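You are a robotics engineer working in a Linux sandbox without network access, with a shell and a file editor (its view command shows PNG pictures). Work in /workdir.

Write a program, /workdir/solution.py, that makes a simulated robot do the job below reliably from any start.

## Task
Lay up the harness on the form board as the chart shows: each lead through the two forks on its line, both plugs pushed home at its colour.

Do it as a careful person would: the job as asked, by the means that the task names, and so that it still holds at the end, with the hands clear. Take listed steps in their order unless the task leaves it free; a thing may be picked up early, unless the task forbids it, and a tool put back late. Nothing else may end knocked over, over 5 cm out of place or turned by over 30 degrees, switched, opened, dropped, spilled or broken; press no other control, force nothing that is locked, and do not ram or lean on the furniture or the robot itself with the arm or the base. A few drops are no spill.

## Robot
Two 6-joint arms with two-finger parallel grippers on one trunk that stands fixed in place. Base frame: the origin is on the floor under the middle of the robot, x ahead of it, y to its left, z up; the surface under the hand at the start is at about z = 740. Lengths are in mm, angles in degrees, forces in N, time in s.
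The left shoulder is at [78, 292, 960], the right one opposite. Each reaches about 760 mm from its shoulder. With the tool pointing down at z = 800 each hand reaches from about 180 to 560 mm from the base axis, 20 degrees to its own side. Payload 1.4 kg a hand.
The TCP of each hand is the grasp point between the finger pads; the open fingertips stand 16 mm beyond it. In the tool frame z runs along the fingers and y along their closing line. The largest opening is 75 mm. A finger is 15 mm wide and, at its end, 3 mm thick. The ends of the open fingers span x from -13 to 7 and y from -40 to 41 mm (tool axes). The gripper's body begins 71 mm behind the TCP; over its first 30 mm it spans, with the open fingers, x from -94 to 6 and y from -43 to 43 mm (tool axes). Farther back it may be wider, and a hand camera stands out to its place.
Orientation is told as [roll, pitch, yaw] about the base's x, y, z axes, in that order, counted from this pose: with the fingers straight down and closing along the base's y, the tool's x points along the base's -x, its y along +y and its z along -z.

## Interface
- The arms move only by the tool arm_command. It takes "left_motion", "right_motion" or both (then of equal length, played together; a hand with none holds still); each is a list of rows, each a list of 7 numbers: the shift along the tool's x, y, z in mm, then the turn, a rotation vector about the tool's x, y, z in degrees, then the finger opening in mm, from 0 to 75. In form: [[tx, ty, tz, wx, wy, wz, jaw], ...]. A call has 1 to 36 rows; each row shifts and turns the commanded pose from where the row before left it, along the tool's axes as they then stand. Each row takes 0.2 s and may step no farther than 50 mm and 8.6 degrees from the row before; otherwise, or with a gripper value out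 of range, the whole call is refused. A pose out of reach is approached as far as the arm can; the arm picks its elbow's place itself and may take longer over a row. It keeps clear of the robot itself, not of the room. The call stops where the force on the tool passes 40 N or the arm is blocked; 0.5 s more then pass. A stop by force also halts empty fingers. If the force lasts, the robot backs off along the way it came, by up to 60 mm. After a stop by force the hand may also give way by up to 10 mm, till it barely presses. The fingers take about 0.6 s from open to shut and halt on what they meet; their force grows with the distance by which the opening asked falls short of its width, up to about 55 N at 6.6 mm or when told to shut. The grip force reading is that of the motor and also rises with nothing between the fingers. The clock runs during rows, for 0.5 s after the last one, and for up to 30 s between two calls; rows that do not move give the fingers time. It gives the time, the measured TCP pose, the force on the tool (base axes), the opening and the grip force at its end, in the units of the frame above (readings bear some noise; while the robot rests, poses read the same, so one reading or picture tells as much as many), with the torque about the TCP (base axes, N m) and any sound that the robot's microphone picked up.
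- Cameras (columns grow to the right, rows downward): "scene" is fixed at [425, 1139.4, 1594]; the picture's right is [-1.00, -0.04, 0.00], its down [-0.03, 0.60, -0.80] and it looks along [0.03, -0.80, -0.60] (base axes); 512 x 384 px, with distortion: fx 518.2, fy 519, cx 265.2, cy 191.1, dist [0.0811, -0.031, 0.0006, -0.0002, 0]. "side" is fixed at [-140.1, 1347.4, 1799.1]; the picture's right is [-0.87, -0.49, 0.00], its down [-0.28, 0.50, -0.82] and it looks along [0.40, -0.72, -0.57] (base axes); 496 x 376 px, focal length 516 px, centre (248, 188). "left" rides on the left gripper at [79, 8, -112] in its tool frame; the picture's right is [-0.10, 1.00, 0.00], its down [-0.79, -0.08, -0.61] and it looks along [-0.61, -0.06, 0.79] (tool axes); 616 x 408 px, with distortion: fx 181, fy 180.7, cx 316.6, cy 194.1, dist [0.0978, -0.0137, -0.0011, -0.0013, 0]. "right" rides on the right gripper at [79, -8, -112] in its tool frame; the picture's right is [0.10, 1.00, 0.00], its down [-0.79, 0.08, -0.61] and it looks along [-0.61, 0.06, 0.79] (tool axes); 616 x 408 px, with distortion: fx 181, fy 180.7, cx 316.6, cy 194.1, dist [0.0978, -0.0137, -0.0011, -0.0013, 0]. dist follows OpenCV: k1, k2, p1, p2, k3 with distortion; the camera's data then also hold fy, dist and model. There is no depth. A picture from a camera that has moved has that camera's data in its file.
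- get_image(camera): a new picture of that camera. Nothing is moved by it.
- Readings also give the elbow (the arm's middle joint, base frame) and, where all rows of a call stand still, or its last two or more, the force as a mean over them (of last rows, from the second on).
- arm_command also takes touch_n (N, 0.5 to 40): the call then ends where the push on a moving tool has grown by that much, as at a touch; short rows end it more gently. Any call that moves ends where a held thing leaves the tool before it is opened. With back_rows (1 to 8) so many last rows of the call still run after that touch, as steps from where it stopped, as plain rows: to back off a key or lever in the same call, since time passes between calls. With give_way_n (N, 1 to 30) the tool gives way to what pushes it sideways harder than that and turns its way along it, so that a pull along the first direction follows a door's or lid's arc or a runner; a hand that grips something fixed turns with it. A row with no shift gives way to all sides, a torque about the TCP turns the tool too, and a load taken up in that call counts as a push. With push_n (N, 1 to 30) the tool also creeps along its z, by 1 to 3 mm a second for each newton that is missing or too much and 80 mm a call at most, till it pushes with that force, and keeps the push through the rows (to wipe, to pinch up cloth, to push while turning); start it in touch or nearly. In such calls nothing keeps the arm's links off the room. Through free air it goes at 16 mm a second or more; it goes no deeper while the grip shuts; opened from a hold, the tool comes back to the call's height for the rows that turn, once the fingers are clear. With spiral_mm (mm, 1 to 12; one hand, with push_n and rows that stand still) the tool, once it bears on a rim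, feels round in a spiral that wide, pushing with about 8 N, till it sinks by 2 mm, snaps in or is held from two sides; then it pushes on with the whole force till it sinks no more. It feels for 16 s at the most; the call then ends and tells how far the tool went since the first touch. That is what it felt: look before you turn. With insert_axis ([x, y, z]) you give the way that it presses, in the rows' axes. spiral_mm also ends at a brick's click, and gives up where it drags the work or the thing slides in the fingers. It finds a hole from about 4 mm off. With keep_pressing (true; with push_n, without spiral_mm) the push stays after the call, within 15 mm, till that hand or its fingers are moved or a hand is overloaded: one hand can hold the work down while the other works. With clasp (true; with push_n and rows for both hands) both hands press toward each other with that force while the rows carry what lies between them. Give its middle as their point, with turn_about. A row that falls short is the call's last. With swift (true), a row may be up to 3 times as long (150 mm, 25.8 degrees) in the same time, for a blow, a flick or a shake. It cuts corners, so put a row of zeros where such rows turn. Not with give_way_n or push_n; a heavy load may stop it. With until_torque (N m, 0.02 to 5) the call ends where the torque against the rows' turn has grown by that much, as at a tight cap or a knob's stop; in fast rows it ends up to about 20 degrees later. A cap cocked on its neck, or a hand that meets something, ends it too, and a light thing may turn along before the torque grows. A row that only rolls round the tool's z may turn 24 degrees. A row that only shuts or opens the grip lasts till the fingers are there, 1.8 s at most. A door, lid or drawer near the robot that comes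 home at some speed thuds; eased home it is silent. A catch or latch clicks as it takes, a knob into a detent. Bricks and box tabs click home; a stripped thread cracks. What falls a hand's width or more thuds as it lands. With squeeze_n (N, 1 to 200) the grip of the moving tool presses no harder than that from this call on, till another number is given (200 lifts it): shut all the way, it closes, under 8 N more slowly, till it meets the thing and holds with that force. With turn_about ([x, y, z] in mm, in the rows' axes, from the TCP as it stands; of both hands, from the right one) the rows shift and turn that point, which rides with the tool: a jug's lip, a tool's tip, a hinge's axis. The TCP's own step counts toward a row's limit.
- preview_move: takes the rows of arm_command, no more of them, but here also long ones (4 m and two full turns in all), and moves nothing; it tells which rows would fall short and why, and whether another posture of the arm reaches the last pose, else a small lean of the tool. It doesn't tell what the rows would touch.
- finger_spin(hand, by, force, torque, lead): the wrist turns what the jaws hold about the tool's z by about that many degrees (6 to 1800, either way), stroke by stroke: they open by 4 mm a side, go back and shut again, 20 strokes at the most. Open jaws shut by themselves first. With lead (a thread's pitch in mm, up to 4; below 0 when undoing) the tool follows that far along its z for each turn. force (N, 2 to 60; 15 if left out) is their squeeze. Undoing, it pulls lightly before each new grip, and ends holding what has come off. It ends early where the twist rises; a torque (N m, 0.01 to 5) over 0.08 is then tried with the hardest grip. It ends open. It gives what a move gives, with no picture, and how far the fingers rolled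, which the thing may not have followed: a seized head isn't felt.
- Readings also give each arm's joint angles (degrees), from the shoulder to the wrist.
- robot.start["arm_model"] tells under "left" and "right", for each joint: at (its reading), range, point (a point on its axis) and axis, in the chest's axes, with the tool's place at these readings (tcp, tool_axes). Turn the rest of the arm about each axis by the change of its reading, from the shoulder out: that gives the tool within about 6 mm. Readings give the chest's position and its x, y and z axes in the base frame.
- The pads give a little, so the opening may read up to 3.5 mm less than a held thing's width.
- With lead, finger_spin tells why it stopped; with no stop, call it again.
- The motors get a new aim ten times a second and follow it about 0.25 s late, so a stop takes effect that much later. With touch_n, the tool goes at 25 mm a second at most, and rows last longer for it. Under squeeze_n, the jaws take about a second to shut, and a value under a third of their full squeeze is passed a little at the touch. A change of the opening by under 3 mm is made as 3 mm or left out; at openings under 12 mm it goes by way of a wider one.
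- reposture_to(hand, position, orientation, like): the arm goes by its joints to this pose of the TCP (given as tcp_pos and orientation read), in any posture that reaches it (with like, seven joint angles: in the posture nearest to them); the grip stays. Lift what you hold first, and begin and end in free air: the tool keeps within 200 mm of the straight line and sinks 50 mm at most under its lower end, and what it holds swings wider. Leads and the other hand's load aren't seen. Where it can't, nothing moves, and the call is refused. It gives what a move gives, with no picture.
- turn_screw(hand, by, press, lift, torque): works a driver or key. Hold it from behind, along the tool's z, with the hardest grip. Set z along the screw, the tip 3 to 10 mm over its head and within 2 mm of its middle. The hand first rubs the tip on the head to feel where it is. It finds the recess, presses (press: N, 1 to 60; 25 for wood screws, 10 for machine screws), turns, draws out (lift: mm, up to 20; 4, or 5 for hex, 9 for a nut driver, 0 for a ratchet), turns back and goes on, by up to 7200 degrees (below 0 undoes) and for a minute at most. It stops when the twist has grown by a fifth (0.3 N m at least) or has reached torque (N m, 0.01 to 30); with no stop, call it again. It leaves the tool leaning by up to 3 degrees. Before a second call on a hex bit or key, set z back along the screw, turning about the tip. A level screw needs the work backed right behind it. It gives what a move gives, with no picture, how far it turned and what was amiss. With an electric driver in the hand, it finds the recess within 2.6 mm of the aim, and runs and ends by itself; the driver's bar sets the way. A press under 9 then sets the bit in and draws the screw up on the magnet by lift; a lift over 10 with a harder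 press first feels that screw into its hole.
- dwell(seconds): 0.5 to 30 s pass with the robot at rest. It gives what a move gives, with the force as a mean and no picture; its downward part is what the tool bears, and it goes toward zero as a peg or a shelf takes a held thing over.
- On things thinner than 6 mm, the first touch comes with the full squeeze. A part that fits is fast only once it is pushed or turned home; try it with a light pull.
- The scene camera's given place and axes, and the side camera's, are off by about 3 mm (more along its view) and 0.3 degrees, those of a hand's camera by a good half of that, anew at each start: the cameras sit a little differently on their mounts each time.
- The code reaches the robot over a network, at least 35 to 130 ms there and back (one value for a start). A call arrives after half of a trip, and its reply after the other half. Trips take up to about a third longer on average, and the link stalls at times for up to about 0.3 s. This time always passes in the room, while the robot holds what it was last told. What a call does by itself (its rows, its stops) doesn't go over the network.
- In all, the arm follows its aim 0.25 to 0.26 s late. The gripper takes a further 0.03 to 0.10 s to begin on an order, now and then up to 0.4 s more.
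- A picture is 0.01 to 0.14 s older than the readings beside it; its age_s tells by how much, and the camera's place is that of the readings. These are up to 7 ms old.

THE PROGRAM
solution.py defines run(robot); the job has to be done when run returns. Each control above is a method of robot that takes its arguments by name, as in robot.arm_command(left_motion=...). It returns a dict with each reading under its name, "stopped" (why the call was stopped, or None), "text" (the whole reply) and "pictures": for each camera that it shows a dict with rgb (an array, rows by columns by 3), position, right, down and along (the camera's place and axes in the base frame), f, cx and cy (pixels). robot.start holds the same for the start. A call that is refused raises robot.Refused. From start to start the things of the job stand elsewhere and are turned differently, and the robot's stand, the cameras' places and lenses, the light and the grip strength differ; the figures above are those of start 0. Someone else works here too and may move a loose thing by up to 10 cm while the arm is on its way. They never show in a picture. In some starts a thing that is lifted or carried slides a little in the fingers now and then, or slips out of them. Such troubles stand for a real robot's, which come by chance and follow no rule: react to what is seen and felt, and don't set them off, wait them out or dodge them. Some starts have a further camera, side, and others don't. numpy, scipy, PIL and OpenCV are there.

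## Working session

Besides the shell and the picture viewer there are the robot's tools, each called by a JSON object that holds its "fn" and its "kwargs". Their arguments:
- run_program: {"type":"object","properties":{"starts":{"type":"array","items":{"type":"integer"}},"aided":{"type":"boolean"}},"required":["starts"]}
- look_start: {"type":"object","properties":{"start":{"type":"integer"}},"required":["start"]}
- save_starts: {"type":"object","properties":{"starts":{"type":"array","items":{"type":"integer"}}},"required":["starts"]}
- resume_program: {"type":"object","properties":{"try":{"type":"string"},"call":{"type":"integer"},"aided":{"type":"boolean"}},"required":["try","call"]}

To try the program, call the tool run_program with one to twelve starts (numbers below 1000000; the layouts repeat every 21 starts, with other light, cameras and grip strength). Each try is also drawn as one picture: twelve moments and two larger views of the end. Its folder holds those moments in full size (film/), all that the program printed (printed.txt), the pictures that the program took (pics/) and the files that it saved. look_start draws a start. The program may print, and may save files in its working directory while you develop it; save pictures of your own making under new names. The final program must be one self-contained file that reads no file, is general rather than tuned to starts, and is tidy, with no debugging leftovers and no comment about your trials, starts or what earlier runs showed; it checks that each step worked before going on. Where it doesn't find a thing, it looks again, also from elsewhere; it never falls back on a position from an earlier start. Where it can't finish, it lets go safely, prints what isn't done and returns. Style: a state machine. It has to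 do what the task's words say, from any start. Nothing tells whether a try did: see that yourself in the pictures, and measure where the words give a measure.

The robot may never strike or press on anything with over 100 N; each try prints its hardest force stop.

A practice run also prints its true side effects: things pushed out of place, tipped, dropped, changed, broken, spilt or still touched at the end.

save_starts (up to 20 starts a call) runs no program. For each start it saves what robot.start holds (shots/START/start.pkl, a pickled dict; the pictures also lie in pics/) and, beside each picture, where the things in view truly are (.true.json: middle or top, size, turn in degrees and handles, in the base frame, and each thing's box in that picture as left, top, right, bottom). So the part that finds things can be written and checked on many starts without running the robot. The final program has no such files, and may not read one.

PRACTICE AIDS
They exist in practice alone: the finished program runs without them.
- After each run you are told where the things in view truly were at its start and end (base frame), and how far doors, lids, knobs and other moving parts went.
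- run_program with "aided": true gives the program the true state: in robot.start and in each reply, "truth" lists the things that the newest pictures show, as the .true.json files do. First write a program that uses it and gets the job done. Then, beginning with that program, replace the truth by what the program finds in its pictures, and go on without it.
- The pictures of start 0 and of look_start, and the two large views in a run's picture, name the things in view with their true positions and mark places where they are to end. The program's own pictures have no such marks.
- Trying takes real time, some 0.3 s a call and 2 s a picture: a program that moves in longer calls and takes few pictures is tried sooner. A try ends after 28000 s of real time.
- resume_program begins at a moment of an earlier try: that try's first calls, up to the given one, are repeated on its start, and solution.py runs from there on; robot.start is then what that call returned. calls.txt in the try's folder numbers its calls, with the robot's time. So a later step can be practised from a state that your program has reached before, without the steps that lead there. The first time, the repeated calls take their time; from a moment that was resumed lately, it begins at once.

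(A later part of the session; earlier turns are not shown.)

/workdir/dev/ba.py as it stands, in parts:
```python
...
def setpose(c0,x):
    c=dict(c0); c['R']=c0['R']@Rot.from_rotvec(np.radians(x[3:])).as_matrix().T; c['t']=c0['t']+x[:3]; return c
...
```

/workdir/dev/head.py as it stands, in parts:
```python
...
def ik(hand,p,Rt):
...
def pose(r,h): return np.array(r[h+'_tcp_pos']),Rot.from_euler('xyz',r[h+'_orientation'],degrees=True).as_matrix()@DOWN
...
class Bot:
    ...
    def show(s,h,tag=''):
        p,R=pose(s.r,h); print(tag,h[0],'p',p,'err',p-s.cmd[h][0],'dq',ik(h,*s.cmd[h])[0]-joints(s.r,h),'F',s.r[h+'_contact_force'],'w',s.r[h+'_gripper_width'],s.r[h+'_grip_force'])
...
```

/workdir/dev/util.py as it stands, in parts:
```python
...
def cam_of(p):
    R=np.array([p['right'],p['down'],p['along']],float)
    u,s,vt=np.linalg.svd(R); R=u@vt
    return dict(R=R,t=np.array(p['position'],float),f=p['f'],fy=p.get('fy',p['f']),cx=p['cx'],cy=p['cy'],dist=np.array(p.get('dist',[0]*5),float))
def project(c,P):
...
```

View /workdir/tmp/a.png

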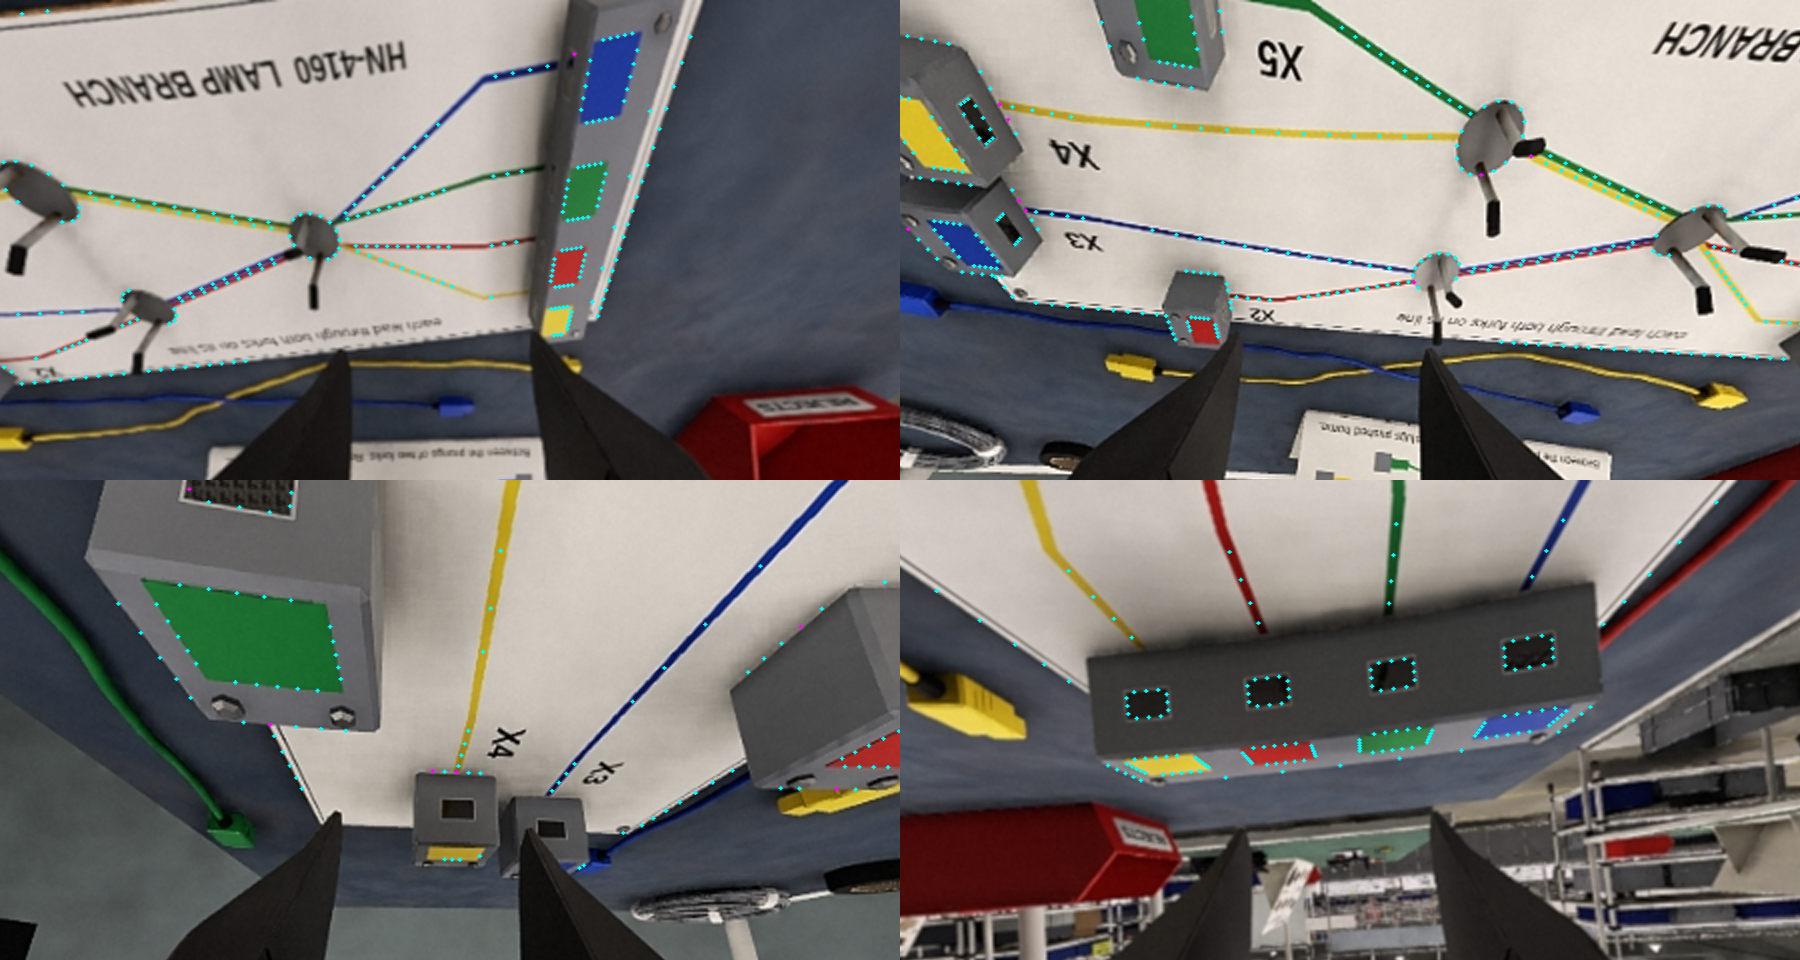

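```bash
cd /workdir; cat > dev/an2.py <<'EOF'
from ba import *
import head as Hd
g,V=pickle.load(open('tmp/V2.pkl','rb')); O=np.array([529,44,752.])
def tool(c,h):
    s=1 if h=='left' else -1
    al=np.array([-79,-8*s,112.-9.5]);
    return None
d=pickle.load(open('shots/0/start.pkl','rb'))
MOUNT={}
for h in('left','right'):
    c=cam_of(d['pictures'][h]); p,R=Hd.pose(d,h); MOUNT[h]=(R.T@(c['t']-p),c['R']@R); print(h,MOUNT[h][0],np.round(MOUNT[h][1],4).tolist())
for h in('left','right'):
    rows=[]
    for v in V:
        if h not in v['f']: continue
        def q(c):
            R=c['R'].T@MOUNT[h][1]; p=c['t']+O-R@MOUNT[h][0]; return Hd.ik(h,p,R)[0],p
        q0,p0=q(v['c0']);q1,p1=q(setpose(v['c0'],v['x']))
        print(v['f'][5:8],v['f'][-13:-4],'q',np.round(q0),'dq',q1-q0,'dp',p1-p0)
EOF
python3 dev/an2.py
```

```text
left [  79.71    7.68 -111.93] [[-0.0963, 0.9954, -0.0004], [-0.7869, -0.0764, -0.6123], [-0.6095, -0.0587, 0.7906]]
right [  79.04   -8.02 -112.93] [[0.0988, 0.9951, 0.0002], [-0.7862, 0.0781, -0.613], [-0.61, 0.0604, 0.7901]]
003 /005_left q [ 7. 39. 69. 57. 92.  7.] dq [ 1.59  1.23 -2.17  2.57  1.46 -0.05] dp [-3.35 -8.01  0.13]
003 /008_left q [ 1. 46. 68. 65. 91. 90.] dq [ 1.43  1.92 -3.44  3.06  1.02 -0.23] dp [-0.8  -8.58 -0.62]
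003 /010_left q [ 1. 45. 79. 58. 91. 90.] dq [ 1.45  1.72 -2.93  2.83  0.93 -0.18] dp [-0.93 -8.33 -1.04]
003 /012_left q [ 4. 55. 55. 70. 90. 94.] dq [ 1.    2.44 -4.65  3.64  1.09 -0.31] dp [-0.37 -5.39 -0.54]
003 /014_left q [ 7. 38. 89. 55. 90. 97.] dq [ 1.13  1.69 -2.86  2.74  1.1  -0.18] dp [-0.3  -5.06 -0.8 ]
003 /017_left q [23. 52. 51. 63. 96. 23.] dq [ 0.99  2.76 -5.02  4.07  1.45 -0.37] dp [-2.25 -3.56 -0.75]
003 /019_left q [ 27.  71.  19.  84.  90. -52.] dq [ 0.7   2.75 -4.95  3.48  1.51 -0.47] dp [-2.96 -0.39 -1.35]
003 /021_left q [ 12.  43.  75.  60.  89. -68.] dq [ 1.24  1.17 -2.31  2.25  1.39 -0.23] dp [ 0.29 -5.52  2.33]
003 /024_left q [-11.  12. 122.  44.  89. -91.] dq [ 1.4   0.23 -0.97  2.35  0.74 -0.33] dp [-1.84 -5.44  3.08]
003 /026_left q [-11.  24. 124.  30.  89. -91.] dq [ 1.58  0.11 -0.76  2.07  0.86 -0.14] dp [-1.15 -6.5   2.3 ]
003 /031_left q [-27.  28. 121.  31.  88.  72.] dq [ 2.44  0.32 -0.87  2.1   0.96  0.87] dp [  0.28 -11.61   0.68]
003 /033_left q [  5.   1. 114.  64.  88.  15.] dq [ 1.86  1.28 -1.73  1.87  1.09  0.64] dp [-0.5  -4.82  2.56]
004 /127_left q [  8.  55.  59.  75. 139. 103.] dq [ 0.91  2.96 -5.48  4.52  0.42  0.11] dp [ 2.53 -6.68  1.32]
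004 /129_left q [  8.  56.  63.  69. 139. 102.] dq [ 1.19  2.79 -5.29  4.56  0.31  0.1 ] dp [ 2.68 -9.36  1.3 ]
004 /131_left q [  8.  46.  84.  60. 139. 102.] dq [ 1.2   2.04 -3.63  3.62  0.12  0.09] dp [ 2.72 -8.73  0.75]
004 /133_left q [  7.  61.  54.  63. 140. 101.] dq [ 1.18  2.93 -5.71  4.94  0.41 -0.03] dp [ 0.93 -9.88  0.32]
004 /137_left q [ 23.  44.  87.  15. 103.  19.] dq [ 1.    1.57 -2.69  3.08  1.59 -0.62] dp [-2.04 -3.62 -3.26]
004 /139_left q [ 32.  58.  57.  44. 116.  27.] dq [ 0.49  2.82 -4.84  4.46  2.03 -0.85] dp [-1.04  2.39 -2.11]
003 002_right q [ -0.  11. 100.  70.  91.   0.] dq [-0.42 -2.36  2.2  -1.9   0.7  -1.41] dp [-2.06 -5.09  1.  ]
003 036_right q [12. 41. 66. 59. 93. 11.] dq [-0.29 -3.11  4.94 -3.7   0.53 -1.14] dp [-2.8  -5.41  1.8 ]
003 038_right q [ 1. 47. 67. 65. 90. 90.] dq [-0.11 -2.68  4.31 -3.66  0.79 -1.22] dp [-2.31 -3.24  1.42]
003 040_right q [ 4. 48. 69. 62. 90. 94.] dq [-0.37 -2.67  4.36 -3.75  0.71 -1.24] dp [-1.94 -5.15  1.48]
003 043_right q [ 18.  43.  80.  59.  90. 108.] dq [ 0.07 -2.39  3.71 -3.29  0.99 -0.97] dp [-1.86 -2.88  1.54]
003 045_right q [ 16.  48.  67.  50.  94. 105.] dq [ 0.13 -2.66  4.42 -3.44  0.61 -0.91] dp [-3.63 -1.45  3.07]
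003 047_right q [28. 65. 26. 75. 97. 28.] dq [ 0.16 -7.19 13.72 -8.24  0.79 -0.65] dp [-3.01 -3.07  1.38]
003 050_right q [ 17.  55.  57.  70.  90. -72.] dq [ 0.08 -2.84  4.98 -3.79  0.88 -0.98] dp [-0.82 -2.47  1.38]
003 052_right q [ 10.  50.  65.  66.  90. -79.] dq [-0.13 -2.52  4.37 -3.54  0.59 -1.16] dp [-0.87 -3.12  1.  ]
003 054_right q [  0.  10. 100.  69.  90.  -0.] dq [-0.52 -2.29  2.07 -1.84  0.56 -1.66] dp [-1.62 -5.39  1.28]
004 006_right q [ 11.  57.  57.  78. 138. 107.] dq [-0.1  -3.68  6.82 -6.39  0.7  -1.63] dp [-1.03 -2.52  0.05]
004 008_right q [ 10.  58.  60.  72. 138. 105.] dq [ 0.19 -3.09  5.71 -5.38  0.61 -1.31] dp [-1.24 -0.01  0.7 ]
004 010_right q [  9.  55.  71.  66. 139. 104.] dq [ 0.05 -2.46  4.75 -4.95  0.62 -1.23] dp [-1.28 -1.23 -0.44]
004 015_right q [ 19.  49.  79.  62. 127. 117.] dq [-0.11 -2.11  3.77 -4.15  1.14 -0.64] dp [ 1.23 -3.55  1.15]
004 017_right q [ 22.  55.  67.  72. 123. 117.] dq [ 0.27 -2.57  4.71 -4.48  0.96 -0.63] dp [-0.28 -0.61  0.26]
004 034_right q [22. 41. 74. 74. 87. 21.] dq [-0.04 -2.73  4.14 -3.65  0.97 -0.88] dp [-0.69 -4.23 -1.34]
```

```bash
mkdir -p /workdir/src; cd /workdir; cat > src/a_geom.py <<'EOF'
import itertools

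import cv2
import numpy as np
from scipy.spatial.transform import Rotation

# ---------------------------------------------------------------- poses (4 x 4, mm and degrees)

X, Y, Z = np.eye(3)
DOWN = np.diag([-1.0, 1.0, -1.0])


def turn(vector):
    """Rotation matrix of a rotation vector in degrees."""
    return cv2.Rodrigues(np.radians(np.asarray(vector, float)))[0]


def turn_of(matrix):
    return np.degrees(Rotation.from_matrix(matrix).as_rotvec())


def pose(position=(0, 0, 0), rotation=np.eye(3)):
    out = np.eye(4)
    out[:3, :3], out[:3, 3] = rotation, position
    return out


def inv(t):
    return pose(-t[:3, :3].T @ t[:3, 3], t[:3, :3].T)


def apply(t, points):
    return np.asarray(points, float) @ t[:3, :3].T + t[:3, 3]


def shifted(t, shift):
    return pose(t[:3, 3] + shift, t[:3, :3])


def nudged(t, step):
    """The pose shifted by step[:3] and turned about its own origin by step[3:], in outer axes."""
    return pose(t[:3, 3] + step[:3], turn(step[3:]) @ t[:3, :3])


def step_between(a, b):
    """The step that nudges a to b."""
    return np.r_[b[:3, 3] - a[:3, 3], turn_of(b[:3, :3] @ a[:3, :3].T)]


def norm(v):
    return np.linalg.norm(v, axis=-1)


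def unit(v):
    v = np.asarray(v, float)
    return v / np.maximum(norm(v), 1e-9)[..., None]


def ray_hits_boxes(origins, directions, boxes, reach=np.inf):
    """Whether each ray meets one of the axis-parallel boxes (n, 2, 3) within reach times its direction."""
    d = np.where(np.abs(directions) < 1e-9, 1e-9, directions)[:, None]
    o = np.broadcast_to(origins, directions.shape)[:, None]
    t0, t1 = (boxes[None, :, 0] - o) / d, (boxes[None, :, 1] - o) / d
    enter, leave = np.minimum(t0, t1).max(2), np.maximum(t0, t1).min(2)
    return ((leave > np.maximum(enter, 0)) & (enter < reach)).any(1)


# ---------------------------------------------------------------- the arms' kinematics

JOINT_RANGE = np.array([[-148, 173], [-88, 118], [2, 175], [-88, 88], [2, 178], [-118, 118]], float)
SHOULDER_OUT, UPPER_ARM, FOREARM, WRIST = 20.0, 264.0, np.array([245.0, 0, 60.0]), 74.0
HAND = np.array([-44.0, 0, -166.3])
FOREARM_LENGTH = float(norm(FOREARM))
FOREARM_ANGLE = float(np.degrees(np.arctan2(FOREARM[2], FOREARM[0])))
FULL_STRETCH = UPPER_ARM + FOREARM_LENGTH


class Chain:
    """Forward and inverse kinematics of one arm."""

    def __init__(self, base, mirror):
        self.base, self.mirror = np.asarray(base, float), mirror

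    def frames(self, q):
        """Points and axes of the six joints, and the tool's pose."""
        m = self.mirror
        axes = (m * Z, Y, Y, Y, -m * X, -m * Z)
        links = (SHOULDER_OUT * X, UPPER_ARM * Z, FOREARM, -WRIST * Z, 0 * Z, HAND)
        p, r, points, directions = self.base, np.eye(3), [], []
        for axis, angle, link in zip(axes, q - np.array([0, 0, 90, 90, 90, 0]), links):
            points.append(p)
            directions.append(r @ axis)
            r = r @ turn(axis * angle)
            p = p + r @ link
        return np.array(points), np.array(directions), pose(p, r @ DOWN)

    def forward(self, q):
        return self.frames(q)[2]

    def jacobian(self, q, point=None):
        """Motion of a point on the tool (mm) and the tool's turn (degrees) for a degree of each joint."""
        points, axes, tool = self.frames(q)
        point = tool[:3, 3] if point is None else point
        return np.hstack([np.radians(np.cross(axes, point - points)), axes]).T

    def solve(self, tool):
        """Joint angles for a pose, and how far the wrist stands from the shoulder."""
        r = tool[:3, :3] @ DOWN
        wrist = tool[:3, 3] - r @ HAND - self.base
        heading = np.degrees(np.arctan2(wrist[1], wrist[0]))
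        back = turn(-heading * Z)
        m = back @ r
        pitch, side, roll = np.degrees([np.arctan2(m[0, 2], m[2, 2]), -np.arcsin(np.clip(m[1, 2], -1, 1)),
                                        np.arctan2(m[1, 0], m[1, 1])])
        w = back @ wrist + turn(pitch * Y) @ (WRIST * Z) - SHOULDER_OUT * X
        stretch = np.hypot(w[0], w[2])
        cosine = (stretch ** 2 - UPPER_ARM ** 2 - FOREARM_LENGTH ** 2) / (2 * UPPER_ARM * FOREARM_LENGTH)
        bend = np.arccos(np.clip(cosine, -1, 1))
        lead = np.arctan2(FOREARM_LENGTH * np.sin(bend), UPPER_ARM + FOREARM_LENGTH * np.cos(bend))
        q2, q3 = np.degrees(np.arctan2(w[0], w[2]) - lead), np.degrees(bend) + FOREARM_ANGLE
        return np.array([self.mirror * heading, q2, q3, pitch + 180 - q2 - q3,
                         90 - self.mirror * side, -self.mirror * roll]), stretch

    def margin(self, tool):
        """How well a pose lies in reach: the least of stretch (mm) and joint travel (degrees) to spare."""
        q, stretch = self.solve(tool)
        return min(FULL_STRETCH - stretch, np.min(q - JOINT_RANGE[:, 0]), np.min(JOINT_RANGE[:, 1] - q))


EOF
cat > src/b_board.py <<'EOF'
# ---------------------------------------------------------------- the form board and the plugs
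# Board frame: origin in the middle of the board's top, y along it towards the socket strip.

COLOURS = ("red", "green", "blue", "yellow")
BOARD_HALF = np.array([104.8, 329.6])
BOARD_THICKNESS = 12.0
HOUSING_HEIGHT, HOUSING_DEPTH, HOUSING_HALF_WIDTH, STRIP_HALF_WIDTH = 38.0, 34.0, 20.0, 88.0
HOLE_HEIGHT, HOLE_HALF = 20.0, (7.3, 4.7)
FORKS = np.array([[0.0, 120.0], [40.0, -20.0], [-40.0, -20.0]])
# For each line: its socket in the strip, its second fork, its single socket, and its offset in the forks.
LINES = {"red": ((22, 269.8), 1, (78, -170.2), 5.0), "blue": ((-66, 269.8), 1, (28, -280.2), 1.6),
         "yellow": ((66, 269.8), 2, (-26, -260.2), -1.7), "green": ((-22, 269.8), 2, (-78, -150.2), -5.3)}
HOUSINGS = np.array([[(-STRIP_HALF_WIDTH, 269.8, 0), (STRIP_HALF_WIDTH, 269.8 + HOUSING_DEPTH, HOUSING_HEIGHT)]]
                    + [[(x - HOUSING_HALF_WIDTH, y - HOUSING_DEPTH, 0), (x + HOUSING_HALF_WIDTH, y, HOUSING_HEIGHT)]
                       for _, _, (x, y), _ in LINES.values()])

# Plug frame: origin in the middle of the body, y towards the nose, z through the broad face.
BODY_HALF, NOSE_HALF = np.array([10.0, 17.0, 7.5]), np.array([7.0, 7.0, 4.5])


def plug_boxes():
    nose = np.array([0, BODY_HALF[1] + NOSE_HALF[1], 0])
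    return np.array([[-BODY_HALF, BODY_HALF], [nose - NOSE_HALF, nose + NOSE_HALF]])


def board_marks():
    """Points on the board's lines and edges: place, way along, way to the marked side, kind, colour."""
    marks = []

    def stroke(a, b, side, kind, colour, count, margin):
        a, b = np.asarray(a, float), np.asarray(b, float)
        for t in np.linspace(margin, 1 - margin, count):
            marks.append((a + (b - a) * t, unit(b - a), side, kind, colour))

    def rectangle(middle, u, v, inward, kind, colour, counts, margin=0.2):
        for a, b, count in ((u, v, counts[0]), (-u, v, counts[0]), (v, u, counts[1]), (-v, u, counts[1])):
            stroke(middle + a - b, middle + a + b, -inward * unit(a), kind, colour, count, margin)

    rectangle(0 * Z, BOARD_HALF[0] * X, BOARD_HALF[1] * Y, 1, "rim", "white", (60, 24), 0.02)
    for colour, (a, fork, b, offset) in LINES.items():
        line = [a, (a[0], a[1] - 36), FORKS[0] + (offset, 0), FORKS[fork] + (0.9 * offset, 0), (b[0], b[1] + 36), b]
        for i, (count, margin) in enumerate(((4, 0.15), (10, 0.22), (10, 0.18), (12, 0.15), (4, 0.15))):
            stroke([*line[i], 0], [*line[i + 1], 0], X, "line", colour, count, margin)
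        for (x, y), way in ((a, 1), (b, -1)):
            rectangle(np.array([x, y + 11.2 * way, HOUSING_HEIGHT + 0.3]), 13.05 * X, 9.1 * Y, 1, "label", colour, (5, 7))
            rectangle(np.array([x, y, HOLE_HEIGHT]), HOLE_HALF[0] * X, HOLE_HALF[1] * Z, -1, "hole", "grey", (3, 3))
    for fork, angle in itertools.product(FORKS, np.arange(16) * 22.5 + 11):
        out = turn(angle * Z) @ X
        marks.append((np.r_[fork, 0.8] + 16 * out, np.cross(Z, out), out, "foot", "white"))
    return [np.array(column) for column in zip(*marks)]


MARK_POINT, MARK_ALONG, MARK_SIDE, MARK_KIND, MARK_COLOUR = board_marks()


EOF
cat > src/c_view.py <<'EOF'
# ---------------------------------------------------------------- pictures

def sample(image, points):
    """Bilinear values of an image at pixel positions of any shape (..., 2)."""
    flat = np.asarray(points, np.float32).reshape(-1, 2)
    count = len(flat)
    grid = np.resize(flat, (count // 1000 + 1, 1000, 2)) if count else np.zeros((1, 1, 2), np.float32)
    values = cv2.remap(image, grid, None, cv2.INTER_LINEAR, borderMode=cv2.BORDER_REPLICATE)
    return values.reshape(-1, *image.shape[2:])[:count].reshape(*np.shape(points)[:-1], *image.shape[2:])


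def best_peaks(response, offsets, floor, spread):
    """For each row the strongest peak near offset 0: its offset, and whether there is one."""
    mid, before, after = response[:, 1:-1], response[:, :-2], response[:, 2:]
    worth = np.where((mid >= before) & (mid > after) & (mid > np.reshape(floor, (-1, 1))), mid, 0)
    worth = worth * np.exp(-0.5 * (offsets[1:-1] / spread) ** 2)
    i, rows = worth.argmax(1), np.arange(len(worth))
    b, m, a = before[rows, i], mid[rows, i], after[rows, i]
    fine = 0.5 * (b - a) / np.minimum(b - 2 * m + a, -1e-9)
    return offsets[i + 1] + np.clip(fine, -1, 1) * (offsets[1] - offsets[0]), worth[rows, i] > 0


def robust_step(residuals, state, centre, weights, scale):
    """One Gauss-Newton step on residuals(state), drawn towards centre; gives the new state and its covariance."""
    r = residuals(state)
    jac = np.stack([(residuals(state + 0.01 * e) - r) / 0.01 for e in np.eye(len(state))], 1)
    w = 4 / (1 + (r / scale) ** 2) ** 2
    covariance = np.linalg.inv(jac.T @ (jac * w[:, None]) + np.diag(weights))
    return state - covariance @ (jac.T @ (w * r) + weights * (state - centre)), covariance


class View:
    """A picture with its camera. The camera's pose (x right, y down, z along) is refined against the board."""

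    def __init__(self, picture, white=None):
        u, _, vt = np.linalg.svd(np.array([picture["right"], picture["down"], picture["along"]], float).T)
        self.camera = pose(picture["position"], u @ vt)
        self.focal = np.array([picture["f"], picture.get("fy", picture["f"])], float)
        self.centre = np.array([picture["cx"], picture["cy"]], float)
        self.dist = np.asarray(picture.get("dist", np.zeros(5)), float)
        rgb = np.asarray(picture["rgb"], np.float32)
        self.size = np.array(rgb.shape[1::-1])
        if white is None:
            least = rgb.min(2)
            white = np.median(rgb[least >= np.percentile(least, 97)], 0)
        self.white = white
        self.raw, self.rgb = rgb, rgb / np.asarray(white, np.float32)
        r, g, b = self.rgb.transpose(2, 0, 1)
        self.maps = {"red": np.maximum(0, r - g - 0.25 * np.maximum(g - b, 0)) / 0.6,
                     "green": np.maximum(0, g - r - 0.4 * np.maximum(b - g, 0)) / 0.35,
                     "blue": np.maximum(0, b - g - 0.08) / 0.4,
                     "yellow": np.maximum(0, np.minimum(r, g) - b) / 0.65,
                     "white": self.rgb.min(2), "grey": self.rgb.mean(2)}
        self.blocked = np.zeros(rgb.shape[:2], bool)
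        self.purities = {}

    def purity(self, colour):
        """From 0 to 1, how surely each pixel has a lead's colour, be it lit or shaded."""
        if colour not in self.purities:
            r, g, b = self.rgb.transpose(2, 0, 1)
            lead, low, high = {"red": (r - np.maximum(g, b) - 2 * np.maximum(g - b - 0.05, 0), 0.2, 0.45),
                               "green": (g - np.maximum(r, b), 0.1, 0.3),
                               "blue": (b - np.maximum(r, g), 0.27, 0.42),
                               "yellow": (np.minimum(r, g) - b - np.abs(r - 1.1 * g), 0.15, 0.4)}[colour]
            self.purities[colour] = np.clip((lead / (self.rgb.max(2) + 0.06) - low) / (high - low), 0, 1)
        return self.purities[colour]

    def project(self, points, camera=None):
        camera = self.camera if camera is None else camera
        q = (np.asarray(points, float) - camera[:3, 3]) @ camera[:3, :3]
        depth = np.maximum(q[..., 2], 1e-3)
        x, y = np.clip(q[..., 0] / depth, -3, 3), np.clip(q[..., 1] / depth, -3, 3)
        k1, k2, p1, p2, k3 = self.dist
        r2 = x * x + y * y
        radial = 1 + r2 * (k1 + r2 * (k2 + r2 * k3))
        uv = np.stack([x * radial + 2 * p1 * x * y + p2 * (r2 + 2 * x * x),
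                       y * radial + p1 * (r2 + 2 * y * y) + 2 * p2 * x * y], -1) * self.focal + self.centre
        corner = np.sum((self.size / 2 / self.focal) ** 2)
        return np.where(((q[..., 2] < 5) | (r2 > 1.2 * corner))[..., None], -1e3, uv)

    def rays(self, pixels):
        matrix = np.array([[self.focal[0], 0, self.centre[0]], [0, self.focal[1], self.centre[1]], [0, 0, 1]])
        xy = cv2.undistortPoints(np.asarray(pixels, float).reshape(-1, 1, 2), matrix, self.dist)[:, 0]
        return np.c_[xy, np.ones(len(xy))] @ self.camera[:3, :3].T

    def open_at(self, pixels, border=3):
        """Whether pixels lie in the picture and clear of the robot."""
        inside = np.all((pixels > border) & (pixels < self.size - 1 - border), -1)
        u, v = np.moveaxis(np.clip(np.round(pixels), 0, self.size - 1).astype(int), -1, 0)
        return inside & ~self.blocked[v, u]

    def block_gripper(self):
        """Marks the hand's own dark fingers and body in a hand camera's picture."""
        zone = np.zeros(self.blocked.shape, np.uint8)
        outline = np.array([(-62, -32), (62, -32), (168, 70), (100, 215), (-100, 215), (-168, 70)])
        cv2.fillPoly(zone, [np.round(outline * self.focal / 181 + self.centre).astype(np.int32)], 1)
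        smooth = cv2.blur(self.rgb, (3, 3))
        dark = (smooth.max(2) < 0.36) & (np.ptp(smooth, axis=2) < 0.06)
        self.fingers = cv2.morphologyEx(zone & dark, cv2.MORPH_OPEN, np.ones((3, 3), np.uint8)) > 0
        self.blocked = cv2.dilate(self.fingers.astype(np.uint8), np.ones((5, 5), np.uint8)) > 0

    # ---- the board

    def match_board(self, camera, span, covered=()):
        """Looks across each visible mark for its line or edge. The camera is given in the board's frame."""
        uv = self.project(MARK_POINT, camera)
        along = unit(self.project(MARK_POINT + MARK_ALONG, camera) - uv)
        normal = along[:, ::-1] * (-1, 1)
        scale = np.sum((self.project(MARK_POINT + MARK_SIDE, camera) - uv) * normal, 1)
        normal, scale = normal * np.sign(scale)[:, None], np.abs(scale)
        sight = camera[:3, 3] - MARK_POINT
        use = self.open_at(uv) & (scale > 0.12) & (scale < 20)
        use &= ~ray_hits_boxes(MARK_POINT, sight, HOUSINGS + [[1.0], [-1.0]], 1)
        use &= ~((MARK_KIND == "hole") & ((sight[:, 1] * MARK_POINT[:, 1] > 0) | (scale < 0.7)))
        use &= ~((MARK_KIND == "foot") & (scale < 0.6))
        use &= ~(np.isin(MARK_COLOUR, covered) & (MARK_KIND == "line"))
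        index = np.flatnonzero(use)
        offsets = np.arange(-span - 4, span + 4.01, 0.5)
        points = uv[index, None] + offsets[:, None] * normal[index, None]
        profiles = np.zeros(points.shape[:2], np.float32)
        for colour in set(MARK_COLOUR[index]):
            rows = MARK_COLOUR[index] == colour
            profiles[rows] = sample(self.maps[colour], points[rows])
        is_line = MARK_KIND[index] == "line"
        inner = offsets[7:-7]
        sigma = np.where(is_line, np.clip(1.3 * scale[index], 0.75, 3), 1.0)[:, None, None]
        s = (offsets[None, None] - inner[None, :, None]) / sigma
        kernel = np.where(is_line[:, None, None], 0.2 * (1 - s * s), 0.5 * s) * np.exp(-0.5 * s * s) / sigma
        response = np.einsum("nij,nj->ni", kernel - kernel.mean(2, keepdims=True), profiles)
        floor = np.where(is_line, 0.05, np.where(np.isin(MARK_KIND[index], ("hole", "foot")), 0.1, 0.22))
        found, ok = best_peaks(response, inner, floor, 0.8 * span)
        return index[ok], (uv[index] + found[:, None] * normal[index])[ok], normal[index][ok], len(index)

    def coarse_turn(self, frame, mount, extent):
        """The turn of the camera's carrier that lays the board's coloured marks best on their colours."""
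        coloured = np.isin(MARK_COLOUR, COLOURS)
        points = (MARK_POINT + 3 * MARK_SIDE * (MARK_KIND == "label")[:, None])[coloured]
        layer = np.array([COLOURS.index(c) for c in MARK_COLOUR[coloured]])
        distance = np.stack([cv2.distanceTransform((self.maps[c] < 0.35).astype(np.uint8), cv2.DIST_L2, 3)
                             for c in COLOURS])
        best = np.zeros(3)
        for stride, count in ((2.0, int(np.ceil(extent / 2))), (1.0, 1)):
            near = np.exp(-0.5 * (np.minimum(distance, 99) / (2.5 * stride)) ** 2)
            scores = []
            for cell in itertools.product(range(-count, count + 1), repeat=3):
                angles = best + stride * np.array(cell)
                uv = self.project(points, nudged(frame, np.r_[0, 0, 0, angles]) @ mount)
                seen = self.open_at(uv, 0)
                u, v = np.round(uv[seen]).astype(int).T
                scores.append((near[layer[seen], v, u].sum() + 0.5 * np.sum(~seen) - 0.05 * angles @ angles, *angles))
            best = np.array(max(scores)[1:])
        return best

    def fit_board(self, frame, mount, spread, start=np.zeros(6), spans=(9, 7, 5, 3, 2.5, 2.5), covered=()):
        """Refines frame (in the board's frame), which carries the camera at mount.

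        Gives the step found, its covariance, and the counts of marks that fit and that should show."""
        state, weights = np.array(start, float), 1 / np.asarray(spread, float) ** 2
        covariance, fitting, shown = np.diag(1 / weights), 0, 0
        for span in spans:
            index, found, normal, shown = self.match_board(nudged(frame, state) @ mount, span, covered)
            if len(index) < 12:
                return state, covariance, 0, shown

            def residuals(x):
                return np.sum((self.project(MARK_POINT[index], nudged(frame, x) @ mount) - found) * normal, 1)

            for _ in range(3):
                state, covariance = robust_step(residuals, state, 0, weights, span / 2.5)
            fitting = int(np.sum(np.abs(residuals(state)) < 0.7))
        return state, covariance, fitting, shown

    # ---- plugs

    def plug_outline(self, plug):
        """Points of the plug (its own frame) on its outline, their pixels and the outward normals there."""
        boxes, eye = plug_boxes(), apply(inv(plug), self.camera[:3, 3])
        points, along, outward = [], [], []
        for low, high in boxes:
            middle, half = (low + high) / 2, (high - low) / 2
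            for k, si, sj in itertools.product(range(3), (-1, 1), (-1, 1)):
                ni, nj, way = si * np.eye(3)[k - 1], sj * np.eye(3)[k - 2], np.eye(3)[k]
                edge = middle + (ni + nj) * half
                if ((eye - edge) @ ni > 0) != ((eye - edge) @ nj > 0):
                    for t in np.linspace(1.5 - half[k], half[k] - 1.5, int(half[k] * 0.7) + 1):
                        points.append(edge + t * way - 0.25 * (ni + nj))
                        along.append(way)
                        outward.append(ni + nj)
        points, along, outward = np.array(points), np.array(along), np.array(outward)
        across = unit(np.cross(along, eye - points))
        across *= np.sign(np.sum(across * outward, 1))[:, None]
        boot = np.array([[(-4.5, -BODY_HALF[1] - 14, -4.5), (4.5, -BODY_HALF[1], 4.5)]])
        free = np.ones(len(points), bool)
        for gap in (0.8, 2.0):
            free &= ~ray_hits_boxes(eye, points + gap * across - eye, np.vstack([boxes, boot]))
        points, along, across = points[free], along[free], across[free]
        uv = self.project(apply(plug, points))
        normal = unit(self.project(apply(plug, points + along)) - uv)[:, ::-1] * (-1, 1)
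        normal *= np.sign(np.sum((self.project(apply(plug, points + across)) - uv) * normal, 1))[:, None]
        return points, uv, normal

    def match_plug(self, plug, colour, span):
        """Looks across the plug's outline for the edge of its colour."""
        points, uv, normal = self.plug_outline(plug)
        inside = np.all((uv > 3) & (uv < self.size - 4), 1)
        points, uv, normal = points[inside], uv[inside], normal[inside]
        offsets = np.arange(-span - 3, span + 3.01, 0.5)
        profiles = sample(self.purity(colour), uv[:, None] + offsets[:, None] * normal[:, None])
        s = offsets[None] - offsets[5:-5, None]
        found, ok = best_peaks(profiles @ (-0.5 * s * np.exp(-0.5 * s * s)).T, offsets[5:-5], 0.35, 0.8 * span)
        edge = uv + found[:, None] * normal
        close = np.arange(-2.5, 2.51, 0.25)
        for _ in range(2):
            colours = sample(self.rgb, edge[:, None] + close[:, None] * normal[:, None])
            own, other = colours[:, :3].mean(1), colours[:, -3:].mean(1)
            share = np.einsum("nij,nj->ni", colours - other[:, None], own - other) / (norm(own - other)[:, None] ** 2 + 1e-6)
            edge = edge + np.clip((np.clip(share, -0.1, 1.1).mean(1) - 0.5) * 5.25, -1, 1)[:, None] * normal
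        return points[ok], edge[ok], normal[ok], len(points)


def fit_plug(views, colour, guess, spread, spans=(8, 6, 4, 3, 2, 2)):
    """Refines a plug's pose by its outline. views: pairs of a view and the pose of guess's frame in it.

    Gives the pose, the covariance of the step to it, and the share of the outline that fits."""
    state, weights = np.zeros(6), 1 / np.asarray(spread, float) ** 2
    covariance, share = np.diag(1 / weights), 0.0
    for span in spans:
        matches = [view.match_plug(frame @ nudged(guess, state), colour, span) for view, frame in views]
        if sum(len(m[0]) for m in matches) < 8:
            return guess, covariance, 0.0

        def residuals(x):
            plug = nudged(guess, x)
            return np.concatenate([np.sum((view.project(apply(frame @ plug, m[0])) - m[1]) * m[2], 1)
                                   for (view, frame), m in zip(views, matches)])

        for _ in range(3):
            state, covariance = robust_step(residuals, state, 0, weights, span / 2.2)
        share = np.sum(np.abs(residuals(state)) < 0.8) / max(sum(m[3] for m in matches), 20)
    return nudged(guess, state), covariance, share


EOF
cat > dev/lib.py <<'EOF'
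import glob,pickle,json,sys
from PIL import Image
for f in sorted(glob.glob('/workdir/src/*.py')): exec(compile(open(f).read(),f,'exec'))
np.set_printoptions(precision=2,suppress=True,linewidth=190)
def load_pic(path):
    path=path.replace('.png','').replace('.json','')
    p=json.load(open(path+'.json')); p['rgb']=np.array(Image.open(path+'.png').convert('RGB')); return p
def save(img,name): Image.fromarray(img).save(name)
def crop_overlay(v,pts,centre,half=40,z=6,more=()):
    c=np.round(centre).astype(int); im=cv2.copyMakeBorder(v.raw.astype(np.uint8),200,200,200,200,cv2.BORDER_CONSTANT)
    c=np.clip(c,-100,700)
    im=cv2.resize(im[c[1]+200-half:c[1]+200+half,c[0]+200-half:c[0]+200+half],None,fx=z,fy=z,interpolation=cv2.INTER_CUBIC)
    for P,col in ((pts,(255,0,255)),(more,(0,255,255))):
        for p in P: cv2.circle(im,tuple(int(x*16) for x in (p-c+half+.5)*z-.5),24,col,-1,cv2.LINE_AA,4)
    return im
def tile(ims,cols):
    ims=list(ims)+[np.zeros_like(ims[0])]*(-len(ims)%cols)
    return np.vstack([np.hstack(ims[k:k+cols]) for k in range(0,len(ims),cols)])
EOF
cat > dev/plugdim.py <<'EOF'
import sys; sys.path.insert(0,'dev')
import lib; from lib import *
import time
Bd=pose([529,49,752])
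VS=[]
for f in sorted(glob.glob('runs/003_start0/pics/*t.png')+glob.glob('runs/004_start0/pics/*t.png')):
    if f.split('/')[-1].startswith('000'): continue
    v=View(load_pic(f)); v.block_gripper(); t=time.time()
    mount=pose([0,0,-137]); frame=inv(Bd)@v.camera@inv(mount)
    a=v.coarse_turn(frame,mount,6); x,C,n,m=v.fit_board(frame,mount,[6]*3+[4]*3,np.r_[0,0,0,a])
    v.camera=Bd@nudged(frame,x)@mount; v.name=f[5:8]+f[-14:-4]
    if n>60 and n>.6*m: VS.append(v)
    else: print(f[5:],x,n,m,np.sqrt(np.diag(C)),round(time.time()-t,2))
T=[t for t in json.load(open('shots/0/pics/000_scene.true.json'))['things'] if 'plug' in t['name']]
ims=[];sets=[]
for t in T:
    R=turn(t['yaw']*Z); g=pose(np.array(t['centre'])+[0,0,.5]-7*R[:,1],R); col=t['name'].split()[0]
    vs=[(v,np.eye(4)) for v in VS if v.open_at(v.project(g[:3,3]),12) and norm(v.camera[:3,3]-g[:3,3])<230]
    vs=[w for w in vs if fit_plug([w],col,g,[3,3,1,1,1,3])[2]>.6]
    if not vs: continue
    p,C,s=fit_plug(vs,col,g,[5,5,5,5,5,5]); print(col,len(vs),step_between(g,p),np.sqrt(np.diag(C)),s)
    sets.append((vs,col,p))
    v=min(vs,key=lambda w:norm(w[0].camera[:3,3]-g[:3,3]))[0]
    ims.append(crop_overlay(v,v.plug_outline(p)[1],v.project(p[:3,3]),50,4,v.match_plug(p,col,2)[1]))
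save(tile(ims,4),'tmp/a.png')
from scipy.optimize import least_squares
for it in range(4):
    M=[[v.match_plug(p,col,3) for v,_ in vs] for vs,col,p in sets]; B0,N0=lib.BODY_HALF.copy(),lib.NOSE_HALF.copy()
    def res(x):
        out=[]
        for k,((vs,col,p),ms) in enumerate(zip(sets,M)):
            for (v,_),m in zip(vs,ms):
                P=m[0]; nose=P[:,1]>B0[1]+.1
                Q=np.where(nose[:,None],(P-[0,B0[1],0])*x[3:6]/N0+[0,x[1],0],P*x[:3]/B0)
                out.append(np.sum((v.project(apply(nudged(p,x[7+6*k:13+6*k]),Q))-m[1])*m[2],1)+x[6])
        return np.concatenate(out)
    x=least_squares(res,np.r_[B0,N0,0,np.zeros(6*len(sets))],loss='cauchy',f_scale=.4).x
    lib.BODY_HALF[:]=x[:3];lib.NOSE_HALF[:]=x[3:6]; sets=[(vs,col,nudged(p,x[7+6*k:13+6*k])) for k,(vs,col,p) in enumerate(sets)]
    print(x[:7],np.median(np.abs(res(x))),[round(p[2,3],2) for _,_,p in sets])
EOF
python3 dev/plugdim.py
```

```text
003_start0/pics/031_left.png [ 0.3  -6.68  0.41 -0.21  1.81 -1.6 ] 51 51 [0.24 0.26 0.35 0.13 0.17 0.13] 0.09
004_start0/pics/006_right.png [-1.09  2.67 -0.12 -0.09 -2.06  0.98] 42 42 [0.21 0.36 0.34 0.08 0.14 0.14] 0.09
004_start0/pics/008_right.png [-1.34  5.18  0.56 -0.13 -1.87  1.12] 50 51 [0.12 0.14 0.15 0.09 0.08 0.12] 0.08
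004_start0/pics/010_right.png [-1.57  4.24 -0.4  -0.16 -1.76  0.92] 56 66 [0.12 0.07 0.1  0.06 0.06 0.07] 0.08
004_start0/pics/012_right.png [ 1.59 -0.15 -1.36 -1.12 -0.03  1.22] 12 22 [2.22 4.06 3.67 0.71 1.11 1.16] 0.08
004_start0/pics/021_right.png [-3.27  0.11  4.45 -0.79 -1.67  0.48] 61 108 [0.54 0.23 0.31 0.08 0.12 0.11] 0.1
004_start0/pics/023_right.png [ 4.12  4.06 -4.15  1.73  6.91  4.41] 37 131 [0.7  0.31 0.57 0.15 0.19 0.24] 0.09
004_start0/pics/030_right.png [0. 0. 0. 0. 0. 0.] 0 0 [6. 6. 6. 4. 4. 4.] 0.07
red 1 [  3.98   6.78  -4.76 -17.95  -3.68 -13.13] [1.22 0.34 1.31 1.28 2.33 0.91] 0.7735849056603774
yellow 1 [ 1.2   7.63 -1.37 -4.79  0.76 -5.16] [0.93 1.21 0.7  0.52 1.19 0.53] 0.8775510204081632
green 1 [-1.79 -3.88  1.53  0.64  2.22 -0.62] [0.24 0.48 0.37 2.17 2.38 0.35] 0.6774193548387096
[10.61 16.06  8.97  8.14  5.74  5.77  0.03] 1.2525725661137848 [np.float64(727.19), np.float64(735.21), np.float64(743.36)]
[12.22 17.54 10.36  9.67  6.42  7.16 -1.02] 0.8801766834603383 [np.float64(718.46), np.float64(727.79), np.float64(734.02)]
[11.47 16.21  9.98  9.21  6.07  6.89 -1.42] 1.407364076379551 [np.float64(732.64), np.float64(735.73), np.float64(740.01)]
[12.76 17.92 10.99 10.22  6.59  7.7  -1.57] 1.1511115073555025 [np.float64(717.69), np.float64(725.9), np.float64(731.37)]
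```

View /workdir/tmp/a.png

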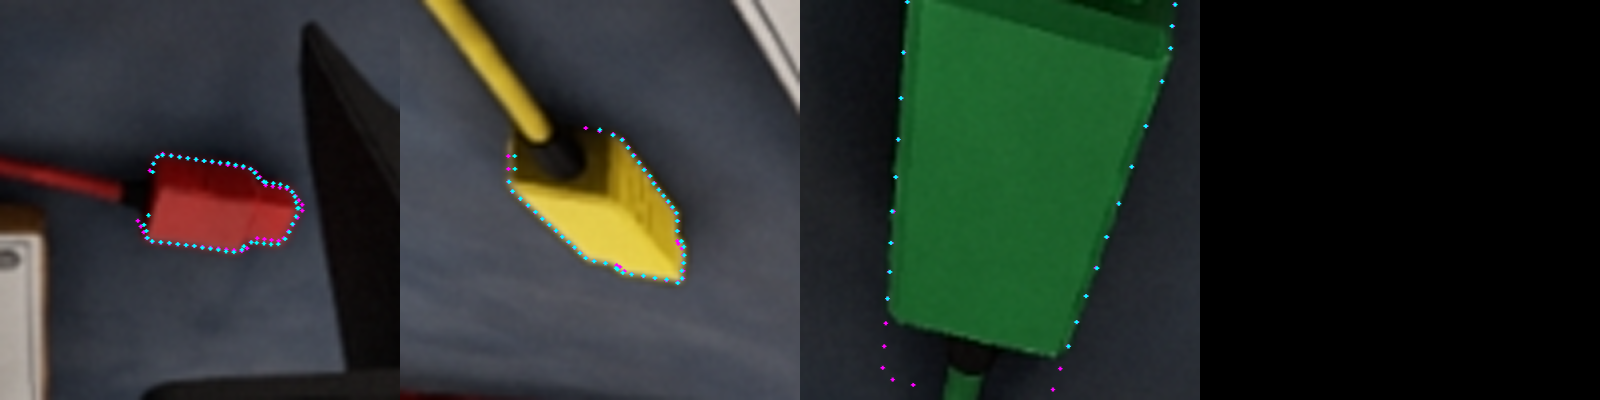

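```bash
cd /workdir; sed -i 's/np.array(\[10.0, 17.0, 7.5\]), np.array(\[7.0, 7.0, 4.5\])/np.array([10.0, 14.0, 7.5]), np.array([7.0, 6.0, 4.5])/' src/b_board.py; sed -i 's/-7\*R\[:,1\]/-2*R[:,1]/; s/<230\]/<260]/; s/if n>60 and n>.6\*m/if n>40 and n>.6*m/; s/for it in range(4)/for it in range(3)/' dev/plugdim.py; python3 dev/plugdim.py
```

```text
004_start0/pics/012_right.png [ 1.59 -0.15 -1.36 -1.12 -0.03  1.22] 12 22 [2.22 4.06 3.67 0.71 1.11 1.16] 0.09
004_start0/pics/021_right.png [-3.27  0.11  4.45 -0.79 -1.67  0.48] 61 108 [0.54 0.23 0.31 0.08 0.12 0.11] 0.1
004_start0/pics/023_right.png [ 4.12  4.06 -4.15  1.73  6.91  4.41] 37 131 [0.7  0.31 0.57 0.15 0.19 0.24] 0.08
004_start0/pics/030_right.png [0. 0. 0. 0. 0. 0.] 0 0 [6. 6. 6. 4. 4. 4.] 0.07
red 3 [-1.17 -1.15 -0.18  4.61  1.03  2.66] [0.11 0.08 0.22 0.93 1.14 0.5 ] 0.8662420382165605
red 1 [-1.92 -1.9  -1.65 -0.51  1.07  0.39] [0.42 0.14 0.75 1.54 1.96 0.88] 0.9056603773584906
blue 2 [ 0.71 -3.25 -1.21  0.83 -2.57  2.35] [0.85 1.14 0.62 0.52 0.96 0.8 ] 0.8865979381443299
yellow 2 [-0.69  0.95 -0.66 -0.86  0.98 -1.36] [0.47 0.49 0.31 0.39 0.73 0.46] 0.9021739130434783
green 3 [-1.09 -1.22 -0.11 -0.52  2.88  0.85] [0.14 0.07 0.27 0.91 1.02 0.5 ] 0.7933333333333333
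green 4 [-1.04 -2.29 -0.56  1.61 -1.84 -2.33] [0.07 0.07 0.05 0.21 0.39 0.28] 0.6369426751592356
[ 9.64 13.87  7.42  7.21  5.68  4.77  0.17] 0.25744638410061493 [np.float64(747.86), np.float64(747.9), np.float64(746.4), np.float64(747.21), np.float64(747.21), np.float64(747.11)]
[ 9.53 13.78  7.37  7.12  5.68  4.71  0.29] 0.16990839867968704 [np.float64(747.93), np.float64(748.34), np.float64(746.37), np.float64(747.14), np.float64(747.19), np.float64(747.16)]
[ 9.19 13.62  7.44  6.97  5.7   4.6   0.54] 0.19925010358769896 [np.float64(747.94), np.float64(748.72), np.float64(746.41), np.float64(747.13), np.float64(747.2), np.float64(747.19)]
```

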